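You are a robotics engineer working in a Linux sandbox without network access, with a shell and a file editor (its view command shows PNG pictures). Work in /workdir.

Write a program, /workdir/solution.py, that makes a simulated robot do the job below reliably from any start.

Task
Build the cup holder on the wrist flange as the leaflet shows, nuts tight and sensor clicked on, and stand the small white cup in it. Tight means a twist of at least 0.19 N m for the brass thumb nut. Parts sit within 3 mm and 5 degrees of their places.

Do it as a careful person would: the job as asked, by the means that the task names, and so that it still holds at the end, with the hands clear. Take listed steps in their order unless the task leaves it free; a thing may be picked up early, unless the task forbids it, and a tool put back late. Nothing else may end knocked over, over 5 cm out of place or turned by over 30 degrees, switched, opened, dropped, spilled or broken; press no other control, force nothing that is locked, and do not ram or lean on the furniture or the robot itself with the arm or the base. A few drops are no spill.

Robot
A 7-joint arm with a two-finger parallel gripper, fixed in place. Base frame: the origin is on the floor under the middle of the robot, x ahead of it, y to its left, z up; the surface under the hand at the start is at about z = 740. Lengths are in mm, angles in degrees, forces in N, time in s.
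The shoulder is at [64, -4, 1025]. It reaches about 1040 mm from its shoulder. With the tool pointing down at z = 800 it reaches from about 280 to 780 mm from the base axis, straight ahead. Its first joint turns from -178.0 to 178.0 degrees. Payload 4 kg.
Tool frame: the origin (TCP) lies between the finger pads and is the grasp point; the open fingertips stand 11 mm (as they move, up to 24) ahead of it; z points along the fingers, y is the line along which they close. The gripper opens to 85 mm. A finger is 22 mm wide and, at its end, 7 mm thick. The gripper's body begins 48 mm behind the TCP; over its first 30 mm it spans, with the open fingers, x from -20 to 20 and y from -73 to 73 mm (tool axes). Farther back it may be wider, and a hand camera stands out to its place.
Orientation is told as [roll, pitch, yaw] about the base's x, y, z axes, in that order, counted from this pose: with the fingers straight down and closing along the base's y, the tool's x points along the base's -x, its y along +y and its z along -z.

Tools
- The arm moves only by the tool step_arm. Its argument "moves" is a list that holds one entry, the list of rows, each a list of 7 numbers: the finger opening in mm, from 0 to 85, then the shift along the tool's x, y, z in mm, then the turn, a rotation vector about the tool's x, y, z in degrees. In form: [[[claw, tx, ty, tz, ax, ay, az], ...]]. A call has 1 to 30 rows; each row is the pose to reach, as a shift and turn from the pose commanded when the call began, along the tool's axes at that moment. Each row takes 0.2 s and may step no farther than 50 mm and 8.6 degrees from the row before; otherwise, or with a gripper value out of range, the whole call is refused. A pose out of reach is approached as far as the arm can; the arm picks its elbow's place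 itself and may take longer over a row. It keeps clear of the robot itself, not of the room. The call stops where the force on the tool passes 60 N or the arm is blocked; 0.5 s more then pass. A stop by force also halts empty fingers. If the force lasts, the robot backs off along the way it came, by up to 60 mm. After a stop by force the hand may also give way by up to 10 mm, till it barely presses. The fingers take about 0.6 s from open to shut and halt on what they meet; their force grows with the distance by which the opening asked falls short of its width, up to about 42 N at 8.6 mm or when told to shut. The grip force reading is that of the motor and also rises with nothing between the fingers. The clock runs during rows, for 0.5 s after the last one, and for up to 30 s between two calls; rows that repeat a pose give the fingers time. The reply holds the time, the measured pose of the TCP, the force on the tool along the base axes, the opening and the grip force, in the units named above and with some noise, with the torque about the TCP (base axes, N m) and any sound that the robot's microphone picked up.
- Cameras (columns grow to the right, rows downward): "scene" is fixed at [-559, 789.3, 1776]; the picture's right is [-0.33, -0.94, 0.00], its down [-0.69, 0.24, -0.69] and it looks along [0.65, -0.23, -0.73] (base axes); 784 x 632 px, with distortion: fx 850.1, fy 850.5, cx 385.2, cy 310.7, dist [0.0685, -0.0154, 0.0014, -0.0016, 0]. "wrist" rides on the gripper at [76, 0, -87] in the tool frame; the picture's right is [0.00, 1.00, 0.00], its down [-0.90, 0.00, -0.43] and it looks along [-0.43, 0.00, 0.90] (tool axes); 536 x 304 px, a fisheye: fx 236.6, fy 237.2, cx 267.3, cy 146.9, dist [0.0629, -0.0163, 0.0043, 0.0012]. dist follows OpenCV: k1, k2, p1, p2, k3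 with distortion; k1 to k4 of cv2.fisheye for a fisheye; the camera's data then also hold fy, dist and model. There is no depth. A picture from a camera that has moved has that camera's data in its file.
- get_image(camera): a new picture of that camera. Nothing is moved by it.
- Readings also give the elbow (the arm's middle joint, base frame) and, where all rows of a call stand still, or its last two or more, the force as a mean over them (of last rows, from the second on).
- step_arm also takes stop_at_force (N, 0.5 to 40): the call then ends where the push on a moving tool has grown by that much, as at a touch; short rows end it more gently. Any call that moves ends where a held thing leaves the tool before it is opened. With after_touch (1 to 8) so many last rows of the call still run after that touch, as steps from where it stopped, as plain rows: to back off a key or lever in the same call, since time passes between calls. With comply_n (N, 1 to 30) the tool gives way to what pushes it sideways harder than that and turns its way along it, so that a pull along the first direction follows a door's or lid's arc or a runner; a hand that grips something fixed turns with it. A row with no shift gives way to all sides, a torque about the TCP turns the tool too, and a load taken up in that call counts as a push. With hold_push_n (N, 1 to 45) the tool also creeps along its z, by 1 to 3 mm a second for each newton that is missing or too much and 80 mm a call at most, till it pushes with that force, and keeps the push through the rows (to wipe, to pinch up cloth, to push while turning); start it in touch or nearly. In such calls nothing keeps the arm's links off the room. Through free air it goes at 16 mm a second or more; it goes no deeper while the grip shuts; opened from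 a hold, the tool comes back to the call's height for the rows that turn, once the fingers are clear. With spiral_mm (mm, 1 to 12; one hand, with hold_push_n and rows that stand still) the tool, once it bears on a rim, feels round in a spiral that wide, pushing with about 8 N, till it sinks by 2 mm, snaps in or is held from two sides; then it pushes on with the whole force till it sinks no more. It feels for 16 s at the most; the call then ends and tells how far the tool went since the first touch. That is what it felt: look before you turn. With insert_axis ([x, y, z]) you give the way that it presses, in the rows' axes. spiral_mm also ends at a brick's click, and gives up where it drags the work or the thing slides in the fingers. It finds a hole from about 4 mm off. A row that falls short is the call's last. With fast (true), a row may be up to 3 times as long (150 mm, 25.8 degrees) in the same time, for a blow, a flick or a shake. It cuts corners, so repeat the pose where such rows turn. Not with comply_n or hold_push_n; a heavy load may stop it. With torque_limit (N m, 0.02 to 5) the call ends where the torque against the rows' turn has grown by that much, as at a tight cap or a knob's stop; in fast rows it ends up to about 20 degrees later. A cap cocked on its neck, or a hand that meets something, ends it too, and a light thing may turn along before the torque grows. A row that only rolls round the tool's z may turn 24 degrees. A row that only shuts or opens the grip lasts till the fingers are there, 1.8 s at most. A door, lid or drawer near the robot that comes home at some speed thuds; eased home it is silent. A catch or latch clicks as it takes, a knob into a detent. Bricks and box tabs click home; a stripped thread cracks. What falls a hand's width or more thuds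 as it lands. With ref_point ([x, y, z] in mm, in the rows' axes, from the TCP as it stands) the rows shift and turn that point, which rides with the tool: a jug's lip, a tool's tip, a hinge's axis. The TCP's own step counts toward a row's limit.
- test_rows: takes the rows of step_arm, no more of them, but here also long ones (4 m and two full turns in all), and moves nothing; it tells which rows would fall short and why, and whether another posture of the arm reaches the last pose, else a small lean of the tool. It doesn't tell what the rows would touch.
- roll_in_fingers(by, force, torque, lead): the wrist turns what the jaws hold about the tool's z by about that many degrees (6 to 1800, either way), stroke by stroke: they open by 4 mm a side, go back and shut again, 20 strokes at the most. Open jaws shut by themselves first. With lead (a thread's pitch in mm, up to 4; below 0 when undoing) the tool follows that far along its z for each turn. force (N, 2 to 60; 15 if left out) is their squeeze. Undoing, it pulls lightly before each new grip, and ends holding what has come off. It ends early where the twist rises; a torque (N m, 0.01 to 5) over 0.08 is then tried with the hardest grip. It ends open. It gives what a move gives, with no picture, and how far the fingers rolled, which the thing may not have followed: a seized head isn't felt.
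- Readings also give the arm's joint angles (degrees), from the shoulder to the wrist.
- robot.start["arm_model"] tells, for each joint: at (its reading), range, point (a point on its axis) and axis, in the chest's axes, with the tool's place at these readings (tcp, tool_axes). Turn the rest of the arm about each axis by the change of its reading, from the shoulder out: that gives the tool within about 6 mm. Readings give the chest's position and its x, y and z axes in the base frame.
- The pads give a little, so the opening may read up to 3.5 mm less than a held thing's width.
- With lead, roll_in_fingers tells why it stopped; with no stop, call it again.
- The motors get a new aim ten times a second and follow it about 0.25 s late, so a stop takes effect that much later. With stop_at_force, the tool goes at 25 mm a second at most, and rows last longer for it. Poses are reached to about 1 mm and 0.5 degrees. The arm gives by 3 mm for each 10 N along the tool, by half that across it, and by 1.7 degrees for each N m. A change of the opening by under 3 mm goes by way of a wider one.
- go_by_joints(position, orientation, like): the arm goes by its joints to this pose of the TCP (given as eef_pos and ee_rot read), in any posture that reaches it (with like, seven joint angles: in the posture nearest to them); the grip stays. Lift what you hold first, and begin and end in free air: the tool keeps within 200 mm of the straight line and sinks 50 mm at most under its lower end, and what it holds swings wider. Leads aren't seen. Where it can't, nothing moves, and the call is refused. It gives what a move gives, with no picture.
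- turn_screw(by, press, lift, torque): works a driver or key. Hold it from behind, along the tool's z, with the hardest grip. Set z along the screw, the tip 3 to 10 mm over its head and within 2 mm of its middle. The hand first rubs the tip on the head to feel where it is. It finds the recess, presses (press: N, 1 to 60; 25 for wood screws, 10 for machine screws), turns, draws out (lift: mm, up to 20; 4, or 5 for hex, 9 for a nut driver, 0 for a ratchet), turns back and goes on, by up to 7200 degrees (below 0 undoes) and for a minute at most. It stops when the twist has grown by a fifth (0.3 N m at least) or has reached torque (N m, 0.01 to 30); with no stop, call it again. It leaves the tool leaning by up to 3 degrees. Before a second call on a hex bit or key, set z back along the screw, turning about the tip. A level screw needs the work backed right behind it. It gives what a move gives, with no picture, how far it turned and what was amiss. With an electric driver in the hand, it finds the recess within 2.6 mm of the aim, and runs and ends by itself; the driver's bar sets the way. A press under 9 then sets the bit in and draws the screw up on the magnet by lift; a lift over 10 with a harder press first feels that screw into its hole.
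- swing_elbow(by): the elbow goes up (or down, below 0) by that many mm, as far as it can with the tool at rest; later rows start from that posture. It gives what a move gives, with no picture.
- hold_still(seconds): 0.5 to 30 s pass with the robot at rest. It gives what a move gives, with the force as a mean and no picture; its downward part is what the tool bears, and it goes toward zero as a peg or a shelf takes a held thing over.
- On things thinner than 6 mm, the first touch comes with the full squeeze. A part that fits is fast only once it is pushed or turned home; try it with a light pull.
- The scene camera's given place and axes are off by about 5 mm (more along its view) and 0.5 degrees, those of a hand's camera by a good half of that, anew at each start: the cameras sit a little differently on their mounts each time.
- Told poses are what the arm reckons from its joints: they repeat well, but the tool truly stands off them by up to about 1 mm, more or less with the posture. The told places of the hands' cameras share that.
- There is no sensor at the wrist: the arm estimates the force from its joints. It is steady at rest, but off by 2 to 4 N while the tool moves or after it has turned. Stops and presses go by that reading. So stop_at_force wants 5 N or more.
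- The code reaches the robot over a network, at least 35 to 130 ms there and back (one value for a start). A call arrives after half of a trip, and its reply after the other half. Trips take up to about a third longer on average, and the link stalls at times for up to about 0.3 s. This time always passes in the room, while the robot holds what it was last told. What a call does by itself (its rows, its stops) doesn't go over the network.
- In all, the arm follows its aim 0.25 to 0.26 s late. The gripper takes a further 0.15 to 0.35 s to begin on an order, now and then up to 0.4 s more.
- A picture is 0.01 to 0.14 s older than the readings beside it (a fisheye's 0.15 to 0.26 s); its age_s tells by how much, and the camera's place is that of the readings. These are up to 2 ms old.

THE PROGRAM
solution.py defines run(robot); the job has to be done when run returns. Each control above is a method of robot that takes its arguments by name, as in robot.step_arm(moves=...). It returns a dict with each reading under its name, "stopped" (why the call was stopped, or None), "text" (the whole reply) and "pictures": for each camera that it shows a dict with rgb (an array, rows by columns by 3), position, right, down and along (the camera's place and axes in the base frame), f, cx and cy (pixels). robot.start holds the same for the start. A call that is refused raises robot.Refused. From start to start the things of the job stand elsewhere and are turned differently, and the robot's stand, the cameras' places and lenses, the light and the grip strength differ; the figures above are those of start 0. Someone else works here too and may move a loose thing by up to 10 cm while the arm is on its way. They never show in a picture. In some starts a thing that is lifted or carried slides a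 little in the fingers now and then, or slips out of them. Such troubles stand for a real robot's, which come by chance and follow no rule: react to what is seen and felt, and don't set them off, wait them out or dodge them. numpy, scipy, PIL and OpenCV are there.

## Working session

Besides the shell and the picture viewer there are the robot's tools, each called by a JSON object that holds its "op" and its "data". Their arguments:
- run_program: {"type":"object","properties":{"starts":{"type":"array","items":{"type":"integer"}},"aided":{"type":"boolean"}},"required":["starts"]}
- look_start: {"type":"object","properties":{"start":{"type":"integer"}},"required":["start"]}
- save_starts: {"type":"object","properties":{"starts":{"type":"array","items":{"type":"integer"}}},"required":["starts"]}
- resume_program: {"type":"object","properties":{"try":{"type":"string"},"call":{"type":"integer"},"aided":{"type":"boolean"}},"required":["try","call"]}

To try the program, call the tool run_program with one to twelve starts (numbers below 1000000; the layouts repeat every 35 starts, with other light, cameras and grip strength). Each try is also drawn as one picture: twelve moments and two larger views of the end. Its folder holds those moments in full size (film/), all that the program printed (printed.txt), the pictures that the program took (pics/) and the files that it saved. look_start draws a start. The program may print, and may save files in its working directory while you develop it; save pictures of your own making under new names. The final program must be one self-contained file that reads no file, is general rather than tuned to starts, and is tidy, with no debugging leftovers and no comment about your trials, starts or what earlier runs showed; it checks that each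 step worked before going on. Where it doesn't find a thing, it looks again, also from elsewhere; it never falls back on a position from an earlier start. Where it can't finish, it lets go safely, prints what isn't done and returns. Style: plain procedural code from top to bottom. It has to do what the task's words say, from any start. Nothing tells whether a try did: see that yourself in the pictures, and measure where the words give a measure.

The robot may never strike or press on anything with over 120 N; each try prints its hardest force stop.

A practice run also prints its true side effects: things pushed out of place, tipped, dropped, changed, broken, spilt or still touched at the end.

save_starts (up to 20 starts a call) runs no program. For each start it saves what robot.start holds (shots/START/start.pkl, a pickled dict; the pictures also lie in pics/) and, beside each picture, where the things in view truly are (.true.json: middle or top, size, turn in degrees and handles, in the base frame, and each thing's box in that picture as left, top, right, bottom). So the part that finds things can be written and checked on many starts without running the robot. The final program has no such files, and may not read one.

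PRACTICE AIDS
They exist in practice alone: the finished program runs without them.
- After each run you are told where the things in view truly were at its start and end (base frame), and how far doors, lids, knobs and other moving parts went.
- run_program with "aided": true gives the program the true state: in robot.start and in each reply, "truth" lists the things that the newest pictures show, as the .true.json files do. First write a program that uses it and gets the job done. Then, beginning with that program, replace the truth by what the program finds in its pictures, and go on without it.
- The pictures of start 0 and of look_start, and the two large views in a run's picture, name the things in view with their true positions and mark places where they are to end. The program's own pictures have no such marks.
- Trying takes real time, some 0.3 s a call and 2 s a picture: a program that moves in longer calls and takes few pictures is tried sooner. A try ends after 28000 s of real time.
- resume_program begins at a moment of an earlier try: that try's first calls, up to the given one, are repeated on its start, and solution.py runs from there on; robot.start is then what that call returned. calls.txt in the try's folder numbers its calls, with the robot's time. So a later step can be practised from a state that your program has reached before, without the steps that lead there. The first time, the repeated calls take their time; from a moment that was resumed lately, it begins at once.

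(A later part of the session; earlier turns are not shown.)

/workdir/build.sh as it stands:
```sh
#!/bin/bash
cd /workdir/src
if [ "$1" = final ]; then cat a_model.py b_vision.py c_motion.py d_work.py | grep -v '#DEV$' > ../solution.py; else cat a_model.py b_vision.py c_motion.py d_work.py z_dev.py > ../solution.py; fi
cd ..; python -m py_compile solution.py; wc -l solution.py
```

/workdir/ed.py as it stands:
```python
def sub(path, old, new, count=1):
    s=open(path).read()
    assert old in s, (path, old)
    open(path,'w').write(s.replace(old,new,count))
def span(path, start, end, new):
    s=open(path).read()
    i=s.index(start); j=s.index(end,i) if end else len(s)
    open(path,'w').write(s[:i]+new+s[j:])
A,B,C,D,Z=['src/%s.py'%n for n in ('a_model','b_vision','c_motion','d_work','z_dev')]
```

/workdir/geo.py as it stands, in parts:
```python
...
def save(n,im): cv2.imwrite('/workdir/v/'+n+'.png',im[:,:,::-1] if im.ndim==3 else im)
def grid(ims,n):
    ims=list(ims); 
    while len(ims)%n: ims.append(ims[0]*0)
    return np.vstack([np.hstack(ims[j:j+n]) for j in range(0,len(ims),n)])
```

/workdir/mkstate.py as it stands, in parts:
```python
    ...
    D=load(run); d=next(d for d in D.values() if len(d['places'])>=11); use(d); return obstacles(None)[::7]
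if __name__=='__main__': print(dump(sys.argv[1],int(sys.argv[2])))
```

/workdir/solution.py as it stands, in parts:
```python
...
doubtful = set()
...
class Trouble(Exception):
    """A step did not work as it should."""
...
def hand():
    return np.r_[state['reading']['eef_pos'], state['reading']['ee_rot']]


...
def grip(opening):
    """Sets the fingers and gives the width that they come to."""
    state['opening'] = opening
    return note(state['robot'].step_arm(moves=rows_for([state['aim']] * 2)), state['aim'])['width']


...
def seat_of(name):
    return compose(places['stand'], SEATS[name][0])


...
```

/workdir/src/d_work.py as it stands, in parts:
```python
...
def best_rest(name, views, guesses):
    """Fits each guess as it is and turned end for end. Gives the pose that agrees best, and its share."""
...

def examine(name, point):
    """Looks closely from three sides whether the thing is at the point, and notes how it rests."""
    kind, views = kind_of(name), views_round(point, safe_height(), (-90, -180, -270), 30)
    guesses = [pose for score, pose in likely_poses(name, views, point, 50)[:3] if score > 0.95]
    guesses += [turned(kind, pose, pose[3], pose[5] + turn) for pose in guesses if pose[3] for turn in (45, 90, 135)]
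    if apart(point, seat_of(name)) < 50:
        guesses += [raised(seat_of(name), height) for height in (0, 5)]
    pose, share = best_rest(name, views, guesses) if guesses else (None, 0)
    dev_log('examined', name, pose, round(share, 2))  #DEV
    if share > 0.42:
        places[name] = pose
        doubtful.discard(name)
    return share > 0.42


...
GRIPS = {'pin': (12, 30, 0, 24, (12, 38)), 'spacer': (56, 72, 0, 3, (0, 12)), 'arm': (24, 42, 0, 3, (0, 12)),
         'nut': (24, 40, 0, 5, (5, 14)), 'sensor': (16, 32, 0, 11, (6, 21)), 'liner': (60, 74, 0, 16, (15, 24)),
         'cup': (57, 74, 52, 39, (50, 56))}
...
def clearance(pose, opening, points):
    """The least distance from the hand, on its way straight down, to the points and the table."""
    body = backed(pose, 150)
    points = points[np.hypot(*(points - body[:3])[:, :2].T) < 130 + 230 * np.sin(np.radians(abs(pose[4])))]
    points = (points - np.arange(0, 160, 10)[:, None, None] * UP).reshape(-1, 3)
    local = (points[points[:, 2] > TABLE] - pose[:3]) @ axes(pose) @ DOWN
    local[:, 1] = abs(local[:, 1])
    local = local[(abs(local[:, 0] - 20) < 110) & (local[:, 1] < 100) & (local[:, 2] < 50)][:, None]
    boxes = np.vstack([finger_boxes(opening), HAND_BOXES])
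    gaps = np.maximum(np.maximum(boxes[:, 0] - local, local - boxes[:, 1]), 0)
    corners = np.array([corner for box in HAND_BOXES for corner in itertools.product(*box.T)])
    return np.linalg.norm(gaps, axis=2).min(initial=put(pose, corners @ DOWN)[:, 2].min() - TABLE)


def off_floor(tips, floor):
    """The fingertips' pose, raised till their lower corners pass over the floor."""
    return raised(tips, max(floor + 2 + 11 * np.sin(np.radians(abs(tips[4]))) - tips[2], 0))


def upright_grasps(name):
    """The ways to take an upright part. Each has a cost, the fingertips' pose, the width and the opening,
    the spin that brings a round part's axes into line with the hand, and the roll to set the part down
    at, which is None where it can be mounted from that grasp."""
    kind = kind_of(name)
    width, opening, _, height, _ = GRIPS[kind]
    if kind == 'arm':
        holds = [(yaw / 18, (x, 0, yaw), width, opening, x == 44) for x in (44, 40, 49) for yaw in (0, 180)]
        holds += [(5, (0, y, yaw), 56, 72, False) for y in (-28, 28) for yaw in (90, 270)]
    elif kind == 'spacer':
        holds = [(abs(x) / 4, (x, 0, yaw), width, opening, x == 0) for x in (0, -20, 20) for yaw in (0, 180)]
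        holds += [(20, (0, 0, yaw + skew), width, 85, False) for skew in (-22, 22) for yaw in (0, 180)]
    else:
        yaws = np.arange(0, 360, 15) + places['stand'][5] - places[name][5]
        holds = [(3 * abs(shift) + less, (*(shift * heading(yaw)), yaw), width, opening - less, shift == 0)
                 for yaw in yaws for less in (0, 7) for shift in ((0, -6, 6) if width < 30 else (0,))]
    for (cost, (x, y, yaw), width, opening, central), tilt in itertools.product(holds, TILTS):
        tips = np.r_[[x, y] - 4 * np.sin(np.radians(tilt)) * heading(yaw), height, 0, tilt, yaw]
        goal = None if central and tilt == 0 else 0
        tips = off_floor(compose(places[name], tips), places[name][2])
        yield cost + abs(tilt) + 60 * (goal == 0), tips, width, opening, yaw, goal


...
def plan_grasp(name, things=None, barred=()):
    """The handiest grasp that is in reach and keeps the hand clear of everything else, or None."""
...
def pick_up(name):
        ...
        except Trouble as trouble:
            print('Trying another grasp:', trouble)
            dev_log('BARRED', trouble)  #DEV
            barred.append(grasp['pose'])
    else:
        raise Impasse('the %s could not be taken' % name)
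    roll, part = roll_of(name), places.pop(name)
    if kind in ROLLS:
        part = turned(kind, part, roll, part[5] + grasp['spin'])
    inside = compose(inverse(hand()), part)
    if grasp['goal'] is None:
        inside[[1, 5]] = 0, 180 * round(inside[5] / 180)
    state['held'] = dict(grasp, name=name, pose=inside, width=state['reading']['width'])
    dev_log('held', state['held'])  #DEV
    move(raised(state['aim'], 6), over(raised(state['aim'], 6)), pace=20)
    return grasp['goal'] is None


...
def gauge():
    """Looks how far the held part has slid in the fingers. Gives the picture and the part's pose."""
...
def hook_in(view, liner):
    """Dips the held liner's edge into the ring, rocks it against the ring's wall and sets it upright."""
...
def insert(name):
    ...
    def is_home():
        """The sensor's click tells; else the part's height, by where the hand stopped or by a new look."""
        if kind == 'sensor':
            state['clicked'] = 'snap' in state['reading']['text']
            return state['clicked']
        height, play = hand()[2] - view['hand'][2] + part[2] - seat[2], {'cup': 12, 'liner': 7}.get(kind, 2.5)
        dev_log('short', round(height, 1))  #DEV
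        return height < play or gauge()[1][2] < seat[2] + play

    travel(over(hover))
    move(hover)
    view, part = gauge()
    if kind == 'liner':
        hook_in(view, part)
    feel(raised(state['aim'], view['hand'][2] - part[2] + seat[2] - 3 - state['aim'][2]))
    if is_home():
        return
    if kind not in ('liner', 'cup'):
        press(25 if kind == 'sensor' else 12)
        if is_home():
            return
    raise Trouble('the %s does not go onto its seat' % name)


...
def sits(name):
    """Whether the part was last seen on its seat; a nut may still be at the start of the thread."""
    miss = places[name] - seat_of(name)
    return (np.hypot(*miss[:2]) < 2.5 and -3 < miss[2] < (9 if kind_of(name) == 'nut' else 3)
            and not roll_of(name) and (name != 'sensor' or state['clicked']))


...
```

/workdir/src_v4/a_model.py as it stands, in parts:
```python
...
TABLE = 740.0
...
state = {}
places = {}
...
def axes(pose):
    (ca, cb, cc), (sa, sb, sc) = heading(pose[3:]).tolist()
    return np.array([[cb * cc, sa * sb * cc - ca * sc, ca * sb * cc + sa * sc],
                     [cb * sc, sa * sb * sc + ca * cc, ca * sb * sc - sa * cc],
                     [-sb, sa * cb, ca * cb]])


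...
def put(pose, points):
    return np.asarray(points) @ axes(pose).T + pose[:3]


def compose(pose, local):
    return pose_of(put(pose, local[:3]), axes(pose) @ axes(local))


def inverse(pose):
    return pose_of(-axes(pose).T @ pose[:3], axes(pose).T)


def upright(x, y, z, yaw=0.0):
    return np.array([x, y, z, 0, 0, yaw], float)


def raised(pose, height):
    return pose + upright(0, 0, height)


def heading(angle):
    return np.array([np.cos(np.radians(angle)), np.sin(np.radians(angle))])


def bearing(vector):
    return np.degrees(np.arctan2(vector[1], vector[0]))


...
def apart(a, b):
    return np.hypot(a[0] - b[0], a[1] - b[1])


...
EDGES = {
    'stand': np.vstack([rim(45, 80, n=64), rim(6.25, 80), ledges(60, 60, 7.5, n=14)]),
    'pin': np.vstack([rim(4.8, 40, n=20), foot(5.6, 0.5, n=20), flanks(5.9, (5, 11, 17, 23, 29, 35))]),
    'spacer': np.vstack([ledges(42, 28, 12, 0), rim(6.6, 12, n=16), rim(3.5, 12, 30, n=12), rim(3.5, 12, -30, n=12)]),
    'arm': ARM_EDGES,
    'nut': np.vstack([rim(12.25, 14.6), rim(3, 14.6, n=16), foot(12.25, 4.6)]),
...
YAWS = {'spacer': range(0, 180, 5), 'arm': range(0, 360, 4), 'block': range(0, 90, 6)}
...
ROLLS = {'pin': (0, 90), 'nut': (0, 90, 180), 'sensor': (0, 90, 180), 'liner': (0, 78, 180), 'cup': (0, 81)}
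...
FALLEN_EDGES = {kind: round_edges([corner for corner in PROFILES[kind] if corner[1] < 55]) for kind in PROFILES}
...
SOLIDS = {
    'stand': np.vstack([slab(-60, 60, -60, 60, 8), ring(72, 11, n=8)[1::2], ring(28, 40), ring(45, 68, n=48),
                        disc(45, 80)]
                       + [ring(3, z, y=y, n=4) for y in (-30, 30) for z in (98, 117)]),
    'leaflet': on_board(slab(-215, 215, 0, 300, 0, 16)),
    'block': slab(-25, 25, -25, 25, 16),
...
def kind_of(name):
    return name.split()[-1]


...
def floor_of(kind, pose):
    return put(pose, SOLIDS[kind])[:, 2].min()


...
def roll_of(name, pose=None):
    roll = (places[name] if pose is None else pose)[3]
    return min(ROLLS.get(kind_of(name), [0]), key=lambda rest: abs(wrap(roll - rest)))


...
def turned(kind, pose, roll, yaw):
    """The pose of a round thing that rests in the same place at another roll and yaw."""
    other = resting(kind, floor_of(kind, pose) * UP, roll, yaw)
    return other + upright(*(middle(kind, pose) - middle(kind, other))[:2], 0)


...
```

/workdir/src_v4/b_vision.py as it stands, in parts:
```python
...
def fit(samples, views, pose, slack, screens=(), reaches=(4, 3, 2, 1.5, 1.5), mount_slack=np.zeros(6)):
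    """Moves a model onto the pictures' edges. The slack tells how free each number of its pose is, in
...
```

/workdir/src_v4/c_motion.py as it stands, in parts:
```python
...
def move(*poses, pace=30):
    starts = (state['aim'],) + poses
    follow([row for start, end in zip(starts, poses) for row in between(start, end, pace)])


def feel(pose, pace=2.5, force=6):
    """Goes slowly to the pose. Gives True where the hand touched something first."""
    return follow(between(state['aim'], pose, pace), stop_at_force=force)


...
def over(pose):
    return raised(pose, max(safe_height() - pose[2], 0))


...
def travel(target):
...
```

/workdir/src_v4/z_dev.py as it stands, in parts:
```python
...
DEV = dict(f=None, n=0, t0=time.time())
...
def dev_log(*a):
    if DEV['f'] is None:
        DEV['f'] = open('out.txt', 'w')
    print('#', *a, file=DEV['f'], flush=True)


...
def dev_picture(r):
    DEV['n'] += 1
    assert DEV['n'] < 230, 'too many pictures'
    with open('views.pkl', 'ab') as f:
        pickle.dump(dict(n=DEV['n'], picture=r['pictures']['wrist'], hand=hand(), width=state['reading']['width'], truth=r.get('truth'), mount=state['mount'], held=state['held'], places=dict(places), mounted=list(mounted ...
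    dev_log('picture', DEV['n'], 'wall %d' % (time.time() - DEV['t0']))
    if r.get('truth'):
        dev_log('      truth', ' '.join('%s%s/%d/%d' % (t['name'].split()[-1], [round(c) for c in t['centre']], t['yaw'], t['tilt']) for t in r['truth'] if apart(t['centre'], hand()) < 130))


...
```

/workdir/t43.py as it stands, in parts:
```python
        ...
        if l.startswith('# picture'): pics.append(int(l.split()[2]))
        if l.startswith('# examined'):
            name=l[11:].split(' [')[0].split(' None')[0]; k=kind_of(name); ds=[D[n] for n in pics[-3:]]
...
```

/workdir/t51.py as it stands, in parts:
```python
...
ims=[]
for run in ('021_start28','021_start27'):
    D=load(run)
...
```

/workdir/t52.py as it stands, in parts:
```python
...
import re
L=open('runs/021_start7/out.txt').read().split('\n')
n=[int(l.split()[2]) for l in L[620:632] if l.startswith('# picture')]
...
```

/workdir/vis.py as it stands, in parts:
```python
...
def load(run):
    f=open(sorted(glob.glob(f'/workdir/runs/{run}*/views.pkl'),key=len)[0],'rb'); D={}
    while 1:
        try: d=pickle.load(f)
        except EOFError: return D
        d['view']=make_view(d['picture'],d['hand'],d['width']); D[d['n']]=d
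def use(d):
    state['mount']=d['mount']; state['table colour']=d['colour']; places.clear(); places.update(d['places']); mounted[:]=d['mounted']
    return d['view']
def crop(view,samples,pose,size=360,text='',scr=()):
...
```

{"op": "resume_program", "data": {"try": "021_start100", "call": 265, "aided": true}}

```text
start 100: the program crashed; ended at 914 s after 101 calls; force stops 0; side effects: holder liner is still touched; picture: runs/024_start100/film.png
truly, at the start (base frame, mm): brass centring pin middle [229.0, 798.0, 760.0], turned 72.0 degrees; black spacer plate middle [146.0, 518.0, 746.0], turned 8.0 degrees; beige ring arm middle [334.0, 574.0, 750.0], turned 144.0 degrees; blue ring liner middle [640.0, 200.0, 752.0], turned -134.0 degrees; small white vanilla cup middle [754.0, 217.0, 781.0], turned -120.0 degrees; brass thumb nut middle [415.0, 226.0, 747.0], turned 68.0 degrees; brass thumb nut middle [512.0, 175.0, 747.0], turned -127.0 degrees; orange cup sensor middle [519.0, 370.0, 751.0], turned -10.0 degrees
truly, at the end (base frame, mm): brass centring pin middle [417.0, 431.0, 828.0], turned -13.0 degrees; black spacer plate middle [417.0, 431.0, 826.0], turned -45.0 degrees; beige ring arm middle [452.0, 397.0, 842.0], turned -45.0 degrees; blue ring liner middle [483.0, 366.0, 868.0], turned -12.0 degrees; small white vanilla cup middle [754.0, 217.0, 781.0], turned -120.0 degrees; brass thumb nut middle [438.0, 453.0, 851.0], turned 65.0 degrees; brass thumb nut middle [396.0, 410.0, 851.0], turned -141.0 degrees; orange cup sensor middle [448.0, 401.0, 856.0], turned 127.0 degrees; leaflet middle [636.0, 636.0, 873.0], turned -45.0 degrees; steel pin block middle [191.0, 431.0, 748.0], turned -45.0 degrees
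0 0 [-0.41  0.16] 104.0 0 [-0.8, 5.0, 2.4] False 100.0
1.2 0 [-0.34 -0.06] 105.0 0 [-2.1, 3.1, 0.7] False 100.0
1.2 45 [-0.32 -0.08] 104.0 0 [0.3, -0.2, -2.8] False 100.0
1.2 90 [-0.51 -0.15] 104.0 0 [-0.6, -3.2, 2.9] False 101.0
1.2 135 [-0.26  0.07] 104.0 0 [1.1, -3.4, -1.0] False 101.0
1.2 180 [-0.45 -0.08] 104.0 0 [0.3, -2.4, -0.5] False 101.0
1.2 225 [-0.71 -0.25] 105.0 0 [2.4, -1.8, -0.1] False 102.0
1.2 270 [-0.38 -0.12] 105.0 0 [4.9, 0.4, -1.8] False 101.0
1.2 315 [-0.3  -0.19] 104.0 0 [1.7, 1.1, 2.2] False 101.0
2.0 0 [-0.35 -0.2 ] 104.0 0 [-0.5, 1.2, -0.8] False 101.0
2.0 45 [-0.38 -0.13] 109.0 0 [-4.9, -3.7, 10.2] False 109.0
2.0 90 [-0.42 -0.18] 104.0 0 [0.3, -1.7, -1.2] False 100.0
2.0 135 [-0.35 -0.31] 111.0 2 [-2.3, -8.1, 15.2] False 109.0
2.0 180 [0.65 1.22] 112.0 7 [5.0, -3.1, 8.1] False 111.0
Traceback (most recent call last):
  File "solution.py", line 1402, in run
    view, part = gauge()
                 ~~~~~^^
  File "solution.py", line 1164, in gauge
    raise Trouble('the %s has shifted in the fingers' % held['name'])
<run_path>.Trouble: the liner has shifted in the fingers
```

```bash
cd /workdir && cat > /tmp/e.py <<'E'
from ed import *
sub(D,'''def examine(name, point):''','''def askew(name, views, guesses):
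    """Fits a part that is caught on the stand, from guesses that are leant all ways. Gives its pose and share."""
    kind, fits = kind_of(name), []
    pivot, slack = upright(0, 0, GRIPS[kind][4][0]), (6, 6, 6, 12, 12, 6 * (kind in YAWS))
    for guess, way, lean in itertools.product(guesses, range(0, 360, 60), (10, 30)):
        leant = np.r_[0, 0, 0, lean * heading(way), 0]
        start = compose(compose(guess, pivot), compose(leant, inverse(pivot)))
        fits.append(fit(FALLEN_EDGES.get(kind, EDGES[kind]), views, start, slack, reaches=(8, 6, 4, 3, 2, 1.5)))
    pose, _, share = max(fits, key=lambda result: result[2])
    if kind in ROLLS:
        axis = axes(pose)[:, 2]
        pose = np.r_[pose[:3], 0, np.degrees(np.arccos(axis[2])), bearing(axis)]
    dev_log('askew', name, pose, round(share, 2))  #DEV
    return pose, share


def examine(name, point):''')
sub(D,'''    pose, share = best_rest(name, views, guesses) if guesses else (None, 0)
''','''    pose, share = best_rest(name, views, guesses) if guesses else (None, 0)
    aloft = [guess for guess in guesses if guess[2] > TABLE + 60 and not roll_of(name, guess)]
    if share < 0.65 and aloft:
        leant, leant_share = askew(name, views, [aloft[0], raised(aloft[-1], 8)])
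        if leant_share - 0.1 > share:
            pose, share = leant, leant_share - 0.1
''')
sub(D,'''        part = turned(kind, part, roll, part[5] + grasp['spin'])
''','''        spin = grasp['spin']
        part = turned(kind, part, roll, part[5] + spin) if roll else compose(part, upright(0, 0, 0, spin))
''')
sub(D,"        tips = off_floor(compose(places[name], tips), places[name][2])\n","        tips = off_floor(compose(places[name], tips), floor)\n")
sub(D,"    kind = kind_of(name)\n    width, opening, _, height, _ = GRIPS[kind]\n","    kind = kind_of(name)\n    (width, opening, _, height, _), floor = GRIPS[kind], floor_of(kind, places[name])\n")
sub(D,"            and not roll_of(name) and (name != 'sensor'","            and axes(places[name])[2, 2] > 0.997 and (name != 'sensor'")
sub(D,"230 * np.sin(np.radians(abs(pose[4])))]","230 * np.hypot(*axes(pose)[:2, 2])]")
sub(D,'''    travel(over(hover))
    move(hover)
    view, part = gauge()
    if kind == 'liner':
        hook_in(view, part)
    feel(raised(state['aim'], view['hand'][2] - part[2] + seat[2] - 3 - state['aim'][2]))
    if is_home():
        return
''','''    travel(over(hover))
    for _ in range(2 if kind == 'liner' else 1):
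        move(hover)
        view, part = gauge()
        if kind == 'liner':
            hook_in(view, part)
        feel(raised(state['aim'], view['hand'][2] - part[2] + seat[2] - 3 - state['aim'][2]))
        if is_home():
            return
''')
E
python /tmp/e.py; ./build.sh; cat t43.py; cat > t53.py <<'E'
from vis import *
import time
S.dev_log=lambda *a: print(*a) if a[0] in('askew','examined') else None
def test(run,ns,name):
    D=load(run); views=[use(D[n]) for n in ns]; d=D[ns[0]]; use(d)
    state.update(shoulder=np.array([64.,-4,1025]),held=None,aim=d['hand'])
    S.views_round=lambda *a:views
    key={'spacer':'plate'}.get(kind_of(name),kind_of(name))
    t=min([t for t in d['truth'] if t['name'].endswith(key)],key=lambda t:apart(t['centre'],places[name]))
    t0=time.time(); ok=S.examine(name,places[name]); p=places[name]
    print(run,ns,'truth',t['centre'],t['tilt'],'found',ok,put(p,SOLIDS[kind_of(name)]).mean(0),p,'%.1fs'%(time.time()-t0))
    if ok: print('  grasp',plan_grasp(name))
    return [crop(v,FALLEN_EDGES.get(kind_of(name),EDGES[kind_of(name)]),p,330) for v in views]
if __name__=='__main__':
    ims=test('021_start7',(130,131,132),'liner')+test('021_start27',(84,85,86),'liner')
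    geo.save('askew',geo.grid(ims,3))
E
python t53.py
```

```text
1404 solution.py
from vis import *
import time
LOG=[]
S.dev_log=lambda *a:LOG.append(a)
for run in sys.argv[1:]:
    D=load(run); pics=[]; lastkey=None; rep=0
    for l in open(glob.glob('runs/%s/out.txt'%run)[0]):
        if l.startswith('# picture'): pics.append(int(l.split()[2]))
        if l.startswith('# examined'):
            name=l[11:].split(' [')[0].split(' None')[0]; k=kind_of(name); ds=[D[n] for n in pics[-3:]]
            point=np.mean([d['hand'][:2]+30*heading(d['hand'][5]) for d in ds],axis=0)
            key=(name,tuple((point/8).round())); rep=rep+1 if key==lastkey else 0; lastkey=key
            if rep>1: continue
            use(ds[-1]); state['held']=None; places.setdefault(name,upright(*point,740)); LOG.clear(); t0=time.time()
            S.views_round=lambda *a:[d['view'] for d in ds]
            ok=examine(name,upright(*point,740)); q=places[name]
            ts=[t for d in ds for t in d['truth'] or [] if t['name'].endswith({'spacer':'plate'}.get(k,k)) and apart(t['centre'],point)<90]
            t=min(ts,key=lambda t:apart(t['centre'],q)) if ts else None
            c=middle(k,q) if k in ROLLS else q[:3]
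            good=(ok and t and (abs(roll_of(name)-t['tilt'])<20 or k=='pin' and t['tilt']>170) and np.linalg.norm(c-t['centre'])<3.5)
            R=sorted([(a[3].split()[-1],a[3].split()[1],abs(a[2][3]),a[2][2]) for a in LOG if a[0]=='   rest'],reverse=True)
            print('ok ' if good else 'BAD' if ok else 'none',run[4:],pics[-1],k,'true',t and (t['centre'],t['tilt'],round(apart(t['centre'],point))),'got',(c.round(1),roll_of(name)) if ok else None,'|',[(s,p[2]) for a in LOG if a[0]=='   likely' for s,p in a[2]],' '.join('[%d z%d %s %s]'%(r[2],r[3],r[1],r[0]) for r in R[:3]),'%.1fs'%(time.time()-t0),flush=True)
askew liner [490.55 364.52 840.44   0.    33.71 168.82] 0.76
examined liner [490.55 364.52 840.44   0.    33.71 168.82] 0.66
021_start7 (130, 131, 132) truth [484.0, 365.0, 850.0] 34 found True [483.63 365.89 851.02] [490.55 364.52 840.44   0.    33.71 168.82] 4.8s
  grasp {'pose': array([471.56, 368.27, 869.46,   2.46, -33.63, -15.62]), 'width': 60, 'opening': 74, 'spin': np.float64(-183.6958750777169), 'goal': None, 'cost': np.float64(24.554768573728254)}
askew liner [375.39 470.34 834.39   0.    14.32  46.52] 0.8
examined liner [375.39 470.34 834.39   0.    14.32  46.52] 0.7
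021_start27 (84, 85, 86) truth [377.0, 472.0, 845.0] 14 found True [377.56 472.62 846.72] [375.39 470.34 834.39   0.    14.32  46.52] 4.6s
  grasp {'pose': array([ 381.33,  476.6 ,  868.19,    7.61,  -12.17, -165.86]), 'width': 60, 'opening': 74, 'spin': np.float64(148.43691465746755), 'goal': None, 'cost': np.float64(80.8920434230918)}
```

View /workdir/v/askew.png

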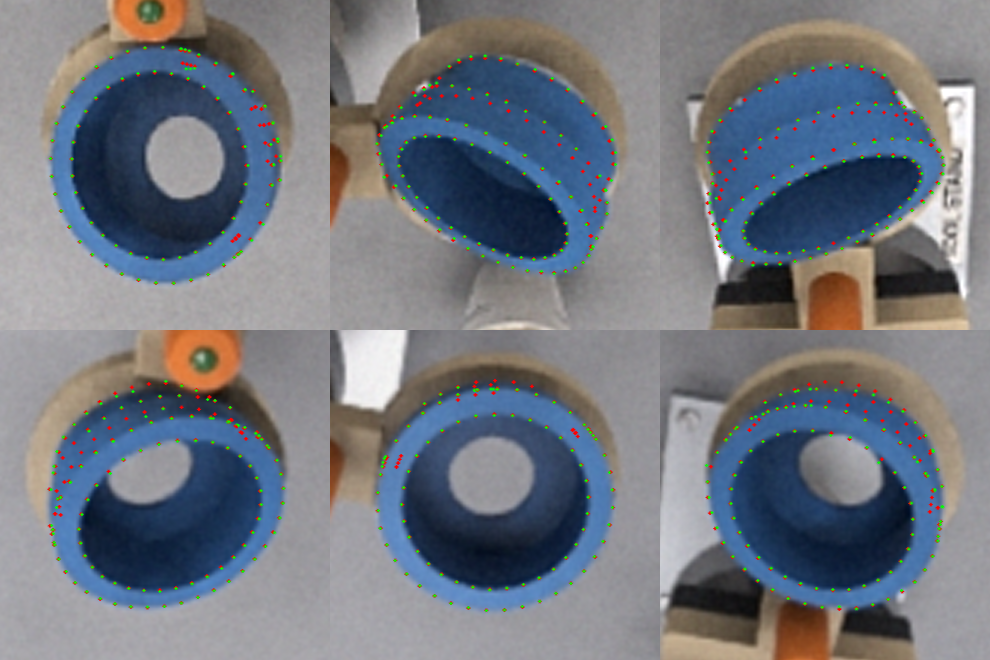

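```bash
cd /workdir && cat > src/x_drop.py <<'E'


_insert, _install, DROPPED = insert, install, set()


def drops():
    early = int(places['stand'][0] / 3) % 2 == 0
    return ('pin', 'spacer', 'arm') if early else ('second nut', 'sensor', 'liner', 'cup')


def insert(name):
    if name not in DROPPED and name in drops():
        DROPPED.add(name)
        rng = np.random.default_rng(int(places['stand'][0] * 1000) + len(DROPPED))
        target = over(compose(seat_of(name), inverse(state['held']['pose'])))
        travel(target + upright(*(rng.uniform(0, 1) ** 2 * 40 * heading(rng.uniform(0, 360))), 0))
        state['opening'] = min(85, state['held']['opening'])
        state['held'] = None
        grip(state['opening'])
        places[name] = upright(*hand()[:2], TABLE)
        doubtful.add(name)
        raise Trouble('TEST DROP of the %s' % name)
    _insert(name)


def install(name):
    if name == 'first nut' and 'pin' in drops():
        raise Trouble('TEST END')
    _install(name)
E
sed -i "s/DEV\['n'\] < 230/DEV['n'] < 150/" src/z_dev.py; ./build.sh; cat src/x_drop.py >> solution.py; python - <<'E'
import pickle
L=pickle.load(open('/workdir/layouts.pkl','rb'))
print(type(L)); 
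try:
    k=list(L)[0]; print(k, L[k] if isinstance(L,dict) else '')
except Exception as e: print(e)
E
```

```text
1404 solution.py
<class 'dict'>
0 (array([415.81967213, 502.04059788, 740.        ,   0.        ,
         0.        , -45.        ]), array([443.09889274, 674.31981849, 740.        ,   0.        ,
         0.        , -61.        ]))
```

{"op": "run_program", "data": {"starts": [101,7,0,1,4,5,8,12,13,14,16,19], "aided": true}}

```text
start 101: the program ran to its end; ended at 1664 s after 653 calls; force stops 0; side effects: none; picture: runs/025_start101/film.png
truly, at the start (base frame, mm): brass centring pin middle [507.0, 282.0, 760.0], turned -42.0 degrees; black spacer plate middle [710.0, 299.0, 746.0], turned -87.0 degrees; beige ring arm middle [541.0, 459.0, 750.0], turned -72.0 degrees; blue ring liner middle [819.0, 116.0, 752.0], turned -166.0 degrees; small white vanilla cup middle [837.0, -42.0, 781.0], turned -93.0 degrees; brass thumb nut middle [701.0, 73.0, 747.0], turned 167.0 degrees; brass thumb nut middle [581.0, 115.0, 747.0], turned 85.0 degrees; orange cup sensor middle [611.0, 319.0, 751.0], turned -75.0 degrees; steel pin block middle [438.0, 184.0, 748.0], turned -45.0 degrees
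truly, at the end (base frame, mm): brass centring pin middle [665.0, 184.0, 828.0], turned -28.0 degrees; black spacer plate middle [664.0, 184.0, 826.0], turned -45.0 degrees; beige ring arm middle [700.0, 149.0, 842.0], turned -45.0 degrees; blue ring liner middle [730.0, 119.0, 838.0], turned 17.0 degrees; small white vanilla cup middle [731.0, 120.0, 870.0], turned -5.0 degrees; brass thumb nut middle [643.0, 163.0, 851.0], turned -2.0 degrees; brass thumb nut middle [686.0, 205.0, 851.0], turned 99.0 degrees; orange cup sensor middle [696.0, 153.0, 856.0], turned -100.0 degrees; leaflet middle [952.0, 318.0, 873.0], turned -45.0 degrees; steel pin block middle [438.0, 184.0, 748.0], turned -45.0 degrees
Trying again: TEST DROP of the second nut
Trying again: the second nut does not come tight
Trying again: TEST DROP of the sensor
Trying again: the arm finds no way (it found no way there; nothing moved)
Trying again: TEST DROP of the cup
The cup holder is built and the cup stands in it.

start 7: the program ran to its end; ended at 694 s after 505 calls; force stops 0; side effects: none; picture: runs/025_start7/film.png
truly, at the start (base frame, mm): brass centring pin middle [92.0, 596.0, 760.0], turned -10.0 degrees; black spacer plate middle [230.0, 513.0, 746.0], turned -164.0 degrees; beige ring arm middle [237.0, 701.0, 750.0], turned -43.0 degrees; blue ring liner middle [448.0, 172.0, 752.0], turned -16.0 degrees; small white vanilla cup middle [467.0, 363.0, 781.0], turned -40.0 degrees; brass thumb nut middle [438.0, 541.0, 747.0], turned 165.0 degrees; brass thumb nut middle [371.0, 512.0, 747.0], turned 54.0 degrees; orange cup sensor middle [496.0, 302.0, 751.0], turned 72.0 degrees
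truly, at the end (base frame, mm): brass centring pin middle [417.0, 432.0, 828.0], turned 78.0 degrees; black spacer plate middle [418.0, 431.0, 826.0], turned 135.0 degrees; beige ring arm middle [382.0, 503.0, 800.0], turned -52.0 degrees; blue ring liner middle [448.0, 172.0, 752.0], turned -16.0 degrees; small white vanilla cup middle [379.0, 269.0, 781.0], turned 31.0 degrees; brass thumb nut middle [441.0, 544.0, 747.0], turned 154.0 degrees; orange cup sensor middle [496.0, 302.0, 751.0], turned 72.0 degrees
Trying again: TEST DROP of the pin
Trying again: TEST DROP of the spacer
Trying again: TEST DROP of the arm
Trying again: the arm is not in sight
Trying again: the arm is not in sight
Trying again: the arm is not in sight
Stopped: the arm could not be mounted
Not done: arm, first nut, second nut, sensor, liner, cup

start 0: the program ran to its end; ended at 1283 s after 686 calls; force stops 0; side effects: none; picture: runs/025_start0/film.png
truly, at the start (base frame, mm): brass centring pin middle [255.0, 834.0, 760.0], turned -40.0 degrees; black spacer plate middle [277.0, 401.0, 746.0], turned 169.0 degrees; beige ring arm middle [90.0, 648.0, 750.0], turned 76.0 degrees; blue ring liner middle [479.0, 391.0, 752.0], turned -124.0 degrees; small white vanilla cup middle [400.0, 280.0, 781.0], turned -135.0 degrees; brass thumb nut middle [318.0, 605.0, 747.0], turned -83.0 degrees; brass thumb nut middle [521.0, 320.0, 747.0], turned -49.0 degrees; orange cup sensor middle [476.0, 235.0, 751.0], turned -175.0 degrees; steel pin block middle [191.0, 502.0, 748.0], turned -45.0 degrees
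truly, at the end (base frame, mm): brass centring pin middle [418.0, 502.0, 828.0], turned -124.0 degrees; black spacer plate middle [417.0, 502.0, 826.0], turned 135.0 degrees; beige ring arm middle [452.0, 467.0, 842.0], turned -45.0 degrees; blue ring liner middle [481.0, 437.0, 838.0], turned 161.0 degrees; small white vanilla cup middle [482.0, 437.0, 870.0], turned 93.0 degrees; brass thumb nut middle [438.0, 523.0, 851.0], turned -130.0 degrees; brass thumb nut middle [396.0, 481.0, 851.0], turned -66.0 degrees; orange cup sensor middle [448.0, 471.0, 856.0], turned -129.0 degrees; leaflet middle [531.0, 723.0, 873.0], turned -62.0 degrees; steel pin block middle [191.0, 502.0, 748.0], turned -45.0 degrees
Trying again: TEST DROP of the second nut
Trying again: TEST DROP of the sensor
Trying again: TEST DROP of the liner
Trying again: TEST DROP of the cup
The cup holder is built and the cup stands in it.

start 1: the program ran to its end; ended at 812 s after 490 calls; force stops 0; side effects: holder nut on the floor; picture: runs/025_start1/film.png
truly, at the start (base frame, mm): brass centring pin middle [248.0, 264.0, 760.0], turned 103.0 degrees; black spacer plate middle [165.0, 565.0, 746.0], turned 132.0 degrees; beige ring arm middle [33.0, 729.0, 750.0], turned 31.0 degrees; blue ring liner middle [371.0, 241.0, 752.0], turned -55.0 degrees; small white vanilla cup middle [406.0, 500.0, 781.0], turned 34.0 degrees; brass thumb nut middle [-36.0, 510.0, 747.0], turned 170.0 degrees; brass thumb nut middle [262.0, 520.0, 747.0], turned -103.0 degrees; orange cup sensor middle [167.0, 394.0, 751.0], turned 135.0 degrees
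truly, at the end (base frame, mm): brass centring pin middle [311.0, 467.0, 828.0], turned 103.0 degrees; black spacer plate middle [311.0, 467.0, 826.0], turned 135.0 degrees; beige ring arm middle [346.0, 432.0, 842.0], turned -45.0 degrees; blue ring liner middle [371.0, 241.0, 752.0], turned -55.0 degrees; small white vanilla cup middle [406.0, 500.0, 781.0], turned 34.0 degrees; brass thumb nut middle [332.0, 488.0, 851.0], turned 137.0 degrees; orange cup sensor middle [167.0, 394.0, 751.0], turned 135.0 degrees; steel pin block middle [85.0, 467.0, 748.0], turned -45.0 degrees; leaflet middle [590.0, 554.0, 873.0], turned -43.0 degrees
Trying again: TEST DROP of the second nut
Trying again: the second nut is not in sight
Trying again: the second nut is not in sight
Trying again: the second nut is not in sight
Stopped: the second nut could not be mounted
Not done: second nut, sensor, liner, cup

start 4: the program ran to its end; ended at 859 s after 472 calls; force stops 0; side effects: holder nut on the floor; picture: runs/025_start4/film.png
truly, at the start (base frame, mm): brass centring pin middle [247.0, 519.0, 760.0], turned 128.0 degrees; black spacer plate middle [135.0, 648.0, 746.0], turned -136.0 degrees; beige ring arm middle [249.0, 734.0, 750.0], turned -158.0 degrees; blue ring liner middle [289.0, 474.0, 752.0], turned 38.0 degrees; small white vanilla cup middle [427.0, 312.0, 781.0], turned -174.0 degrees; brass thumb nut middle [479.0, 433.0, 747.0], turned 146.0 degrees; brass thumb nut middle [531.0, 495.0, 747.0], turned 122.0 degrees; orange cup sensor middle [457.0, 220.0, 751.0], turned -80.0 degrees; steel pin block middle [156.0, 537.0, 748.0], turned -45.0 degrees
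truly, at the end (base frame, mm): brass centring pin middle [381.0, 538.0, 828.0], turned 128.0 degrees; black spacer plate middle [382.0, 538.0, 826.0], turned 135.0 degrees; beige ring arm middle [417.0, 503.0, 842.0], turned -45.0 degrees; blue ring liner middle [289.0, 474.0, 752.0], turned 38.0 degrees; small white vanilla cup middle [427.0, 312.0, 781.0], turned -174.0 degrees; brass thumb nut middle [403.0, 559.0, 851.0], turned 98.0 degrees; orange cup sensor middle [457.0, 220.0, 751.0], turned -80.0 degrees; leaflet middle [640.0, 666.0, 873.0], turned -35.0 degrees; steel pin block middle [156.0, 537.0, 748.0], turned -45.0 degrees
Trying again: TEST DROP of the second nut
Trying again: the hand cannot get at the second nut
Trying again: the hand cannot get at the second nut
Trying again: the hand cannot get at the second nut
Stopped: the second nut could not be mounted
Not done: second nut, sensor, liner, cup

start 5: the program ran to its end; ended at 1041 s after 652 calls; force stops 0; side effects: holder nut on the floor; picture: runs/025_start5/film.png
truly, at the start (base frame, mm): brass centring pin middle [103.0, 637.0, 760.0], turned 98.0 degrees; black spacer plate middle [295.0, 562.0, 746.0], turned -27.0 degrees; beige ring arm middle [168.0, 812.0, 750.0], turned 106.0 degrees; blue ring liner middle [511.0, 454.0, 752.0], turned 99.0 degrees; small white vanilla cup middle [636.0, 146.0, 781.0], turned 22.0 degrees; brass thumb nut middle [459.0, 145.0, 747.0], turned 79.0 degrees; brass thumb nut middle [280.0, 377.0, 747.0], turned 49.0 degrees; orange cup sensor middle [498.0, 338.0, 751.0], turned -130.0 degrees; steel pin block middle [156.0, 467.0, 748.0], turned -45.0 degrees
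truly, at the end (base frame, mm): brass centring pin middle [382.0, 467.0, 828.0], turned 53.0 degrees; black spacer plate middle [382.0, 467.0, 826.0], turned -45.0 degrees; beige ring arm middle [417.0, 432.0, 842.0], turned -45.0 degrees; blue ring liner middle [511.0, 454.0, 752.0], turned 99.0 degrees; small white vanilla cup middle [636.0, 146.0, 781.0], turned 22.0 degrees; brass thumb nut middle [-601.0, 915.0, 13.0], turned 115.0 degrees; brass thumb nut middle [403.0, 488.0, 851.0], turned -11.0 degrees; orange cup sensor middle [498.0, 338.0, 751.0], turned -130.0 degrees; steel pin block middle [156.0, 467.0, 748.0], turned -45.0 degrees; leaflet middle [593.0, 659.0, 873.0], turned -53.0 degrees
Trying again: TEST DROP of the second nut
Trying again: the second nut is not in sight
Trying again: the second nut is not in sight
Trying again: the second nut is not in sight
Stopped: the second nut could not be mounted
Not done: second nut, sensor, liner, cup

start 8: the program ran to its end; ended at 326 s after 270 calls; force stops 0; side effects: none; picture: runs/025_start8/film.png
truly, at the start (base frame, mm): brass centring pin middle [608.0, 158.0, 760.0], turned 75.0 degrees; black spacer plate middle [421.0, 506.0, 746.0], turned -88.0 degrees; beige ring arm middle [670.0, 458.0, 750.0], turned 122.0 degrees; blue ring liner middle [389.0, 49.0, 752.0], turned -112.0 degrees; small white vanilla cup middle [586.0, 38.0, 781.0], turned 122.0 degrees; brass thumb nut middle [317.0, 33.0, 747.0], turned -91.0 degrees; brass thumb nut middle [411.0, 230.0, 747.0], turned -91.0 degrees; orange cup sensor middle [563.0, -163.0, 751.0], turned 114.0 degrees; steel pin block middle [340.0, 320.0, 748.0], turned -90.0 degrees
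truly, at the end (base frame, mm): brass centring pin middle [500.0, 160.0, 828.0], turned 29.0 degrees; black spacer plate middle [500.0, 160.0, 826.0], turned 91.0 degrees; beige ring arm middle [499.0, 111.0, 842.0], turned -90.0 degrees; blue ring liner middle [389.0, 49.0, 752.0], turned -112.0 degrees; small white vanilla cup middle [586.0, 38.0, 781.0], turned 122.0 degrees; brass thumb nut middle [317.0, 33.0, 747.0], turned -91.0 degrees; brass thumb nut middle [411.0, 230.0, 747.0], turned -91.0 degrees; orange cup sensor middle [563.0, -163.0, 751.0], turned 114.0 degrees; steel pin block middle [340.0, 320.0, 748.0], turned -90.0 degrees; leaflet middle [799.0, 24.0, 873.0], turned -94.0 degrees
Trying again: TEST DROP of the pin
Trying again: TEST DROP of the spacer
Trying again: TEST DROP of the arm
Stopped: TEST END
Not done: first nut, second nut, sensor, liner, cup

start 12: the program ran to its end; ended at 485 s after 387 calls; force stops 0; side effects: none; picture: runs/025_start12/film.png
truly, at the start (base frame, mm): brass centring pin middle [129.0, 412.0, 760.0], turned 100.0 degrees; black spacer plate middle [126.0, 562.0, 746.0], turned -101.0 degrees; beige ring arm middle [337.0, 568.0, 750.0], turned -19.0 degrees; blue ring liner middle [564.0, 420.0, 752.0], turned -43.0 degrees; small white vanilla cup middle [562.0, 296.0, 781.0], turned 118.0 degrees; brass thumb nut middle [434.0, 108.0, 747.0], turned 77.0 degrees; brass thumb nut middle [116.0, 452.0, 747.0], turned 41.0 degrees; orange cup sensor middle [489.0, 402.0, 751.0], turned 116.0 degrees; steel pin block middle [191.0, 431.0, 748.0], turned -45.0 degrees
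truly, at the end (base frame, mm): brass centring pin middle [417.0, 431.0, 828.0], turned 143.0 degrees; black spacer plate middle [360.0, 529.0, 755.0], turned 87.0 degrees; beige ring arm middle [337.0, 568.0, 750.0], turned -19.0 degrees; blue ring liner middle [564.0, 420.0, 752.0], turned -43.0 degrees; small white vanilla cup middle [562.0, 296.0, 781.0], turned 118.0 degrees; brass thumb nut middle [434.0, 108.0, 747.0], turned 77.0 degrees; brass thumb nut middle [116.0, 452.0, 747.0], turned 41.0 degrees; orange cup sensor middle [437.0, 267.0, 751.0], turned 153.0 degrees
Trying again: TEST DROP of the pin
Trying again: TEST DROP of the spacer
Trying again: the spacer is not in sight
Trying again: the spacer is not in sight
Trying again: the spacer is not in sight
Stopped: the spacer could not be mounted
Not done: spacer, arm, first nut, second nut, sensor, liner, cup

start 13: the program crashed; ended at 1559 s after 744 calls; force stops 0; side effects: none; picture: runs/025_start13/film.png
truly, at the start (base frame, mm): brass centring pin middle [56.0, 708.0, 760.0], turned 85.0 degrees; black spacer plate middle [65.0, 572.0, 746.0], turned 140.0 degrees; beige ring arm middle [205.0, 679.0, 750.0], turned 37.0 degrees; blue ring liner middle [572.0, 336.0, 752.0], turned 80.0 degrees; small white vanilla cup middle [410.0, 424.0, 781.0], turned -108.0 degrees; brass thumb nut middle [221.0, 494.0, 747.0], turned 168.0 degrees; brass thumb nut middle [248.0, 330.0, 747.0], turned -1.0 degrees; orange cup sensor middle [503.0, 191.0, 751.0], turned 77.0 degrees; steel pin block middle [120.0, 502.0, 748.0], turned -45.0 degrees
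truly, at the end (base frame, mm): brass centring pin middle [346.0, 502.0, 828.0], turned 123.0 degrees; black spacer plate middle [347.0, 502.0, 826.0], turned 135.0 degrees; beige ring arm middle [381.0, 468.0, 842.0], turned -45.0 degrees; blue ring liner middle [412.0, 438.0, 838.0], turned -128.0 degrees; small white vanilla cup middle [304.0, 359.0, 771.0], turned -71.0 degrees; brass thumb nut middle [325.0, 481.0, 851.0], turned 120.0 degrees; brass thumb nut middle [368.0, 523.0, 851.0], turned -44.0 degrees; orange cup sensor middle [377.0, 471.0, 856.0], turned -157.0 degrees; steel pin block middle [120.0, 502.0, 748.0], turned -45.0 degrees
Trying again: TEST DROP of the second nut
Trying again: TEST DROP of the sensor
Trying again: TEST DROP of the liner
Trying again: TEST DROP of the cup
Trying again: the cup is not in sight
Traceback (most recent call last):
  File "solution.py", line 1350, in run
    install(name)
    ~~~~~~~^^^^^^
  File "solution.py", line 1433, in install
    _install(name)
    ~~~~~~~~^^^^^^
  File "solution.py", line 1299, in install
    seek(other)
    ~~~~^^^^^^^
  File "solution.py", line 868, in seek
    if examine(name, guess):
       ~~~~~~~^^^^^^^^^^^^^
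  File "solution.py", line 840, in examine
    kind, views = kind_of(name), views_round(point, safe_height(), (-90, -180, -270), 30)
                                 ~~~~~~~~~~~^^^^^^^^^^^^^^^^^^^^^^^^^^^^^^^^^^^^^^^^^^^^^
  File "solution.py", line 716, in views_round
    views.append(look())
                 ~~~~^^
  File "solution.py", line 567, in look
    dev_picture(reply)  #DEV
    ~~~~~~~~~~~^^^^^^^
  File "solution.py", line 1391, in dev_picture
    assert DEV['n'] < 150, 'too many pictures'
           ^^^^^^^^^^^^^^
AssertionError: too many pictures

start 14: the program crashed; ended at 1103 s after 683 calls; force stops 0; side effects: none; picture: runs/025_start14/film.png
truly, at the start (base frame, mm): brass centring pin middle [212.0, 374.0, 760.0], turned -50.0 degrees; black spacer plate middle [187.0, 587.0, 746.0], turned -66.0 degrees; beige ring arm middle [269.0, 675.0, 750.0], turned 132.0 degrees; blue ring liner middle [485.0, 487.0, 752.0], turned -147.0 degrees; small white vanilla cup middle [323.0, 336.0, 781.0], turned 23.0 degrees; brass thumb nut middle [352.0, 262.0, 747.0], turned 140.0 degrees; brass thumb nut middle [252.0, 510.0, 747.0], turned -89.0 degrees; orange cup sensor middle [260.0, 449.0, 751.0], turned -3.0 degrees; steel pin block middle [120.0, 502.0, 748.0], turned -45.0 degrees
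truly, at the end (base frame, mm): brass centring pin middle [346.0, 502.0, 828.0], turned -65.0 degrees; black spacer plate middle [346.0, 502.0, 826.0], turned -45.0 degrees; beige ring arm middle [382.0, 467.0, 842.0], turned -45.0 degrees; blue ring liner middle [485.0, 487.0, 752.0], turned -147.0 degrees; small white vanilla cup middle [323.0, 336.0, 781.0], turned 23.0 degrees; brass thumb nut middle [368.0, 523.0, 851.0], turned 92.0 degrees; orange cup sensor middle [260.0, 449.0, 751.0], turned -3.0 degrees; steel pin block middle [120.0, 502.0, 748.0], turned -45.0 degrees; leaflet middle [557.0, 678.0, 873.0], turned -36.0 degrees
Trying again: TEST DROP of the second nut
Trying again: the second nut is not in sight
Trying again: the second nut is not in sight
Traceback (most recent call last):
  File "solution.py", line 1350, in run
    install(name)
    ~~~~~~~^^^^^^
  File "solution.py", line 1433, in install
    _install(name)
    ~~~~~~~~^^^^^^
  File "solution.py", line 1299, in install
    seek(other)
    ~~~~^^^^^^^
  File "solution.py", line 868, in seek
    if examine(name, guess):
       ~~~~~~~^^^^^^^^^^^^^
  File "solution.py", line 840, in examine
    kind, views = kind_of(name), views_round(point, safe_height(), (-90, -180, -270), 30)
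                                 ~~~~~~~~~~~^^^^^^^^^^^^^^^^^^^^^^^^^^^^^^^^^^^^^^^^^^^^^
  File "solution.py", line 716, in views_round
    views.append(look())
                 ~~~~^^
  File "solution.py", line 567, in look
    dev_picture(reply)  #DEV
    ~~~~~~~~~~~^^^^^^^
  File "solution.py", line 1391, in dev_picture
    assert DEV['n'] < 150, 'too many pictures'
           ^^^^^^^^^^^^^^
AssertionError: too many pictures

start 16: the program ran to its end; ended at 963 s after 458 calls; force stops 0; side effects: none; picture: runs/025_start16/film.png
truly, at the start (base frame, mm): brass centring pin middle [254.0, 741.0, 760.0], turned 113.0 degrees; black spacer plate middle [5.0, 526.0, 746.0], turned -135.0 degrees; beige ring arm middle [262.0, 586.0, 750.0], turned 34.0 degrees; blue ring liner middle [384.0, 183.0, 752.0], turned 79.0 degrees; small white vanilla cup middle [491.0, 249.0, 781.0], turned -65.0 degrees; brass thumb nut middle [280.0, 376.0, 747.0], turned -135.0 degrees; brass thumb nut middle [492.0, 90.0, 747.0], turned -121.0 degrees; orange cup sensor middle [411.0, 261.0, 751.0], turned -64.0 degrees; steel pin block middle [120.0, 431.0, 748.0], turned -45.0 degrees; leaflet middle [521.0, 672.0, 873.0], turned -46.0 degrees
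truly, at the end (base frame, mm): brass centring pin middle [347.0, 432.0, 828.0], turned 126.0 degrees; black spacer plate middle [347.0, 432.0, 826.0], turned 135.0 degrees; beige ring arm middle [381.0, 397.0, 842.0], turned -45.0 degrees; blue ring liner middle [412.0, 367.0, 838.0], turned -100.0 degrees; small white vanilla cup middle [413.0, 367.0, 870.0], turned 95.0 degrees; brass thumb nut middle [368.0, 453.0, 851.0], turned 176.0 degrees; brass thumb nut middle [325.0, 410.0, 851.0], turned -44.0 degrees; orange cup sensor middle [378.0, 401.0, 856.0], turned -100.0 degrees; leaflet middle [521.0, 672.0, 873.0], turned -46.0 degrees; steel pin block middle [120.0, 431.0, 748.0], turned -45.0 degrees
Trying again: TEST DROP of the second nut
Trying again: TEST DROP of the sensor
Trying again: TEST DROP of the liner
Trying again: TEST DROP of the cup
The cup holder is built and the cup stands in it.

start 19: the program ran to its end; ended at 835 s after 447 calls; force stops 0; side effects: holder nut on the floor; picture: runs/025_start19/film.png
truly, at the start (base frame, mm): brass centring pin middle [480.0, 373.0, 760.0], turned -115.0 degrees; black spacer plate middle [283.0, 469.0, 746.0], turned 100.0 degrees; beige ring arm middle [262.0, 679.0, 750.0], turned 122.0 degrees; blue ring liner middle [479.0, 153.0, 752.0], turned -131.0 degrees; small white vanilla cup middle [605.0, 363.0, 781.0], turned 44.0 degrees; brass thumb nut middle [541.0, 275.0, 747.0], turned 120.0 degrees; brass thumb nut middle [673.0, 191.0, 747.0], turned 8.0 degrees; orange cup sensor middle [451.0, 331.0, 751.0], turned 103.0 degrees
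truly, at the end (base frame, mm): brass centring pin middle [417.0, 432.0, 828.0], turned -55.0 degrees; black spacer plate middle [417.0, 432.0, 826.0], turned 135.0 degrees; beige ring arm middle [452.0, 397.0, 842.0], turned -45.0 degrees; blue ring liner middle [479.0, 153.0, 752.0], turned -131.0 degrees; small white vanilla cup middle [605.0, 363.0, 781.0], turned 44.0 degrees; brass thumb nut middle [438.0, 453.0, 851.0], turned 66.0 degrees; orange cup sensor middle [450.0, 270.0, 751.0], turned 65.0 degrees
Trying again: TEST DROP of the second nut
Trying again: the second nut is not in sight
Trying again: the second nut is not in sight
Trying again: the second nut is not in sight
Stopped: the second nut could not be mounted
Not done: second nut, sensor, liner, cup
```

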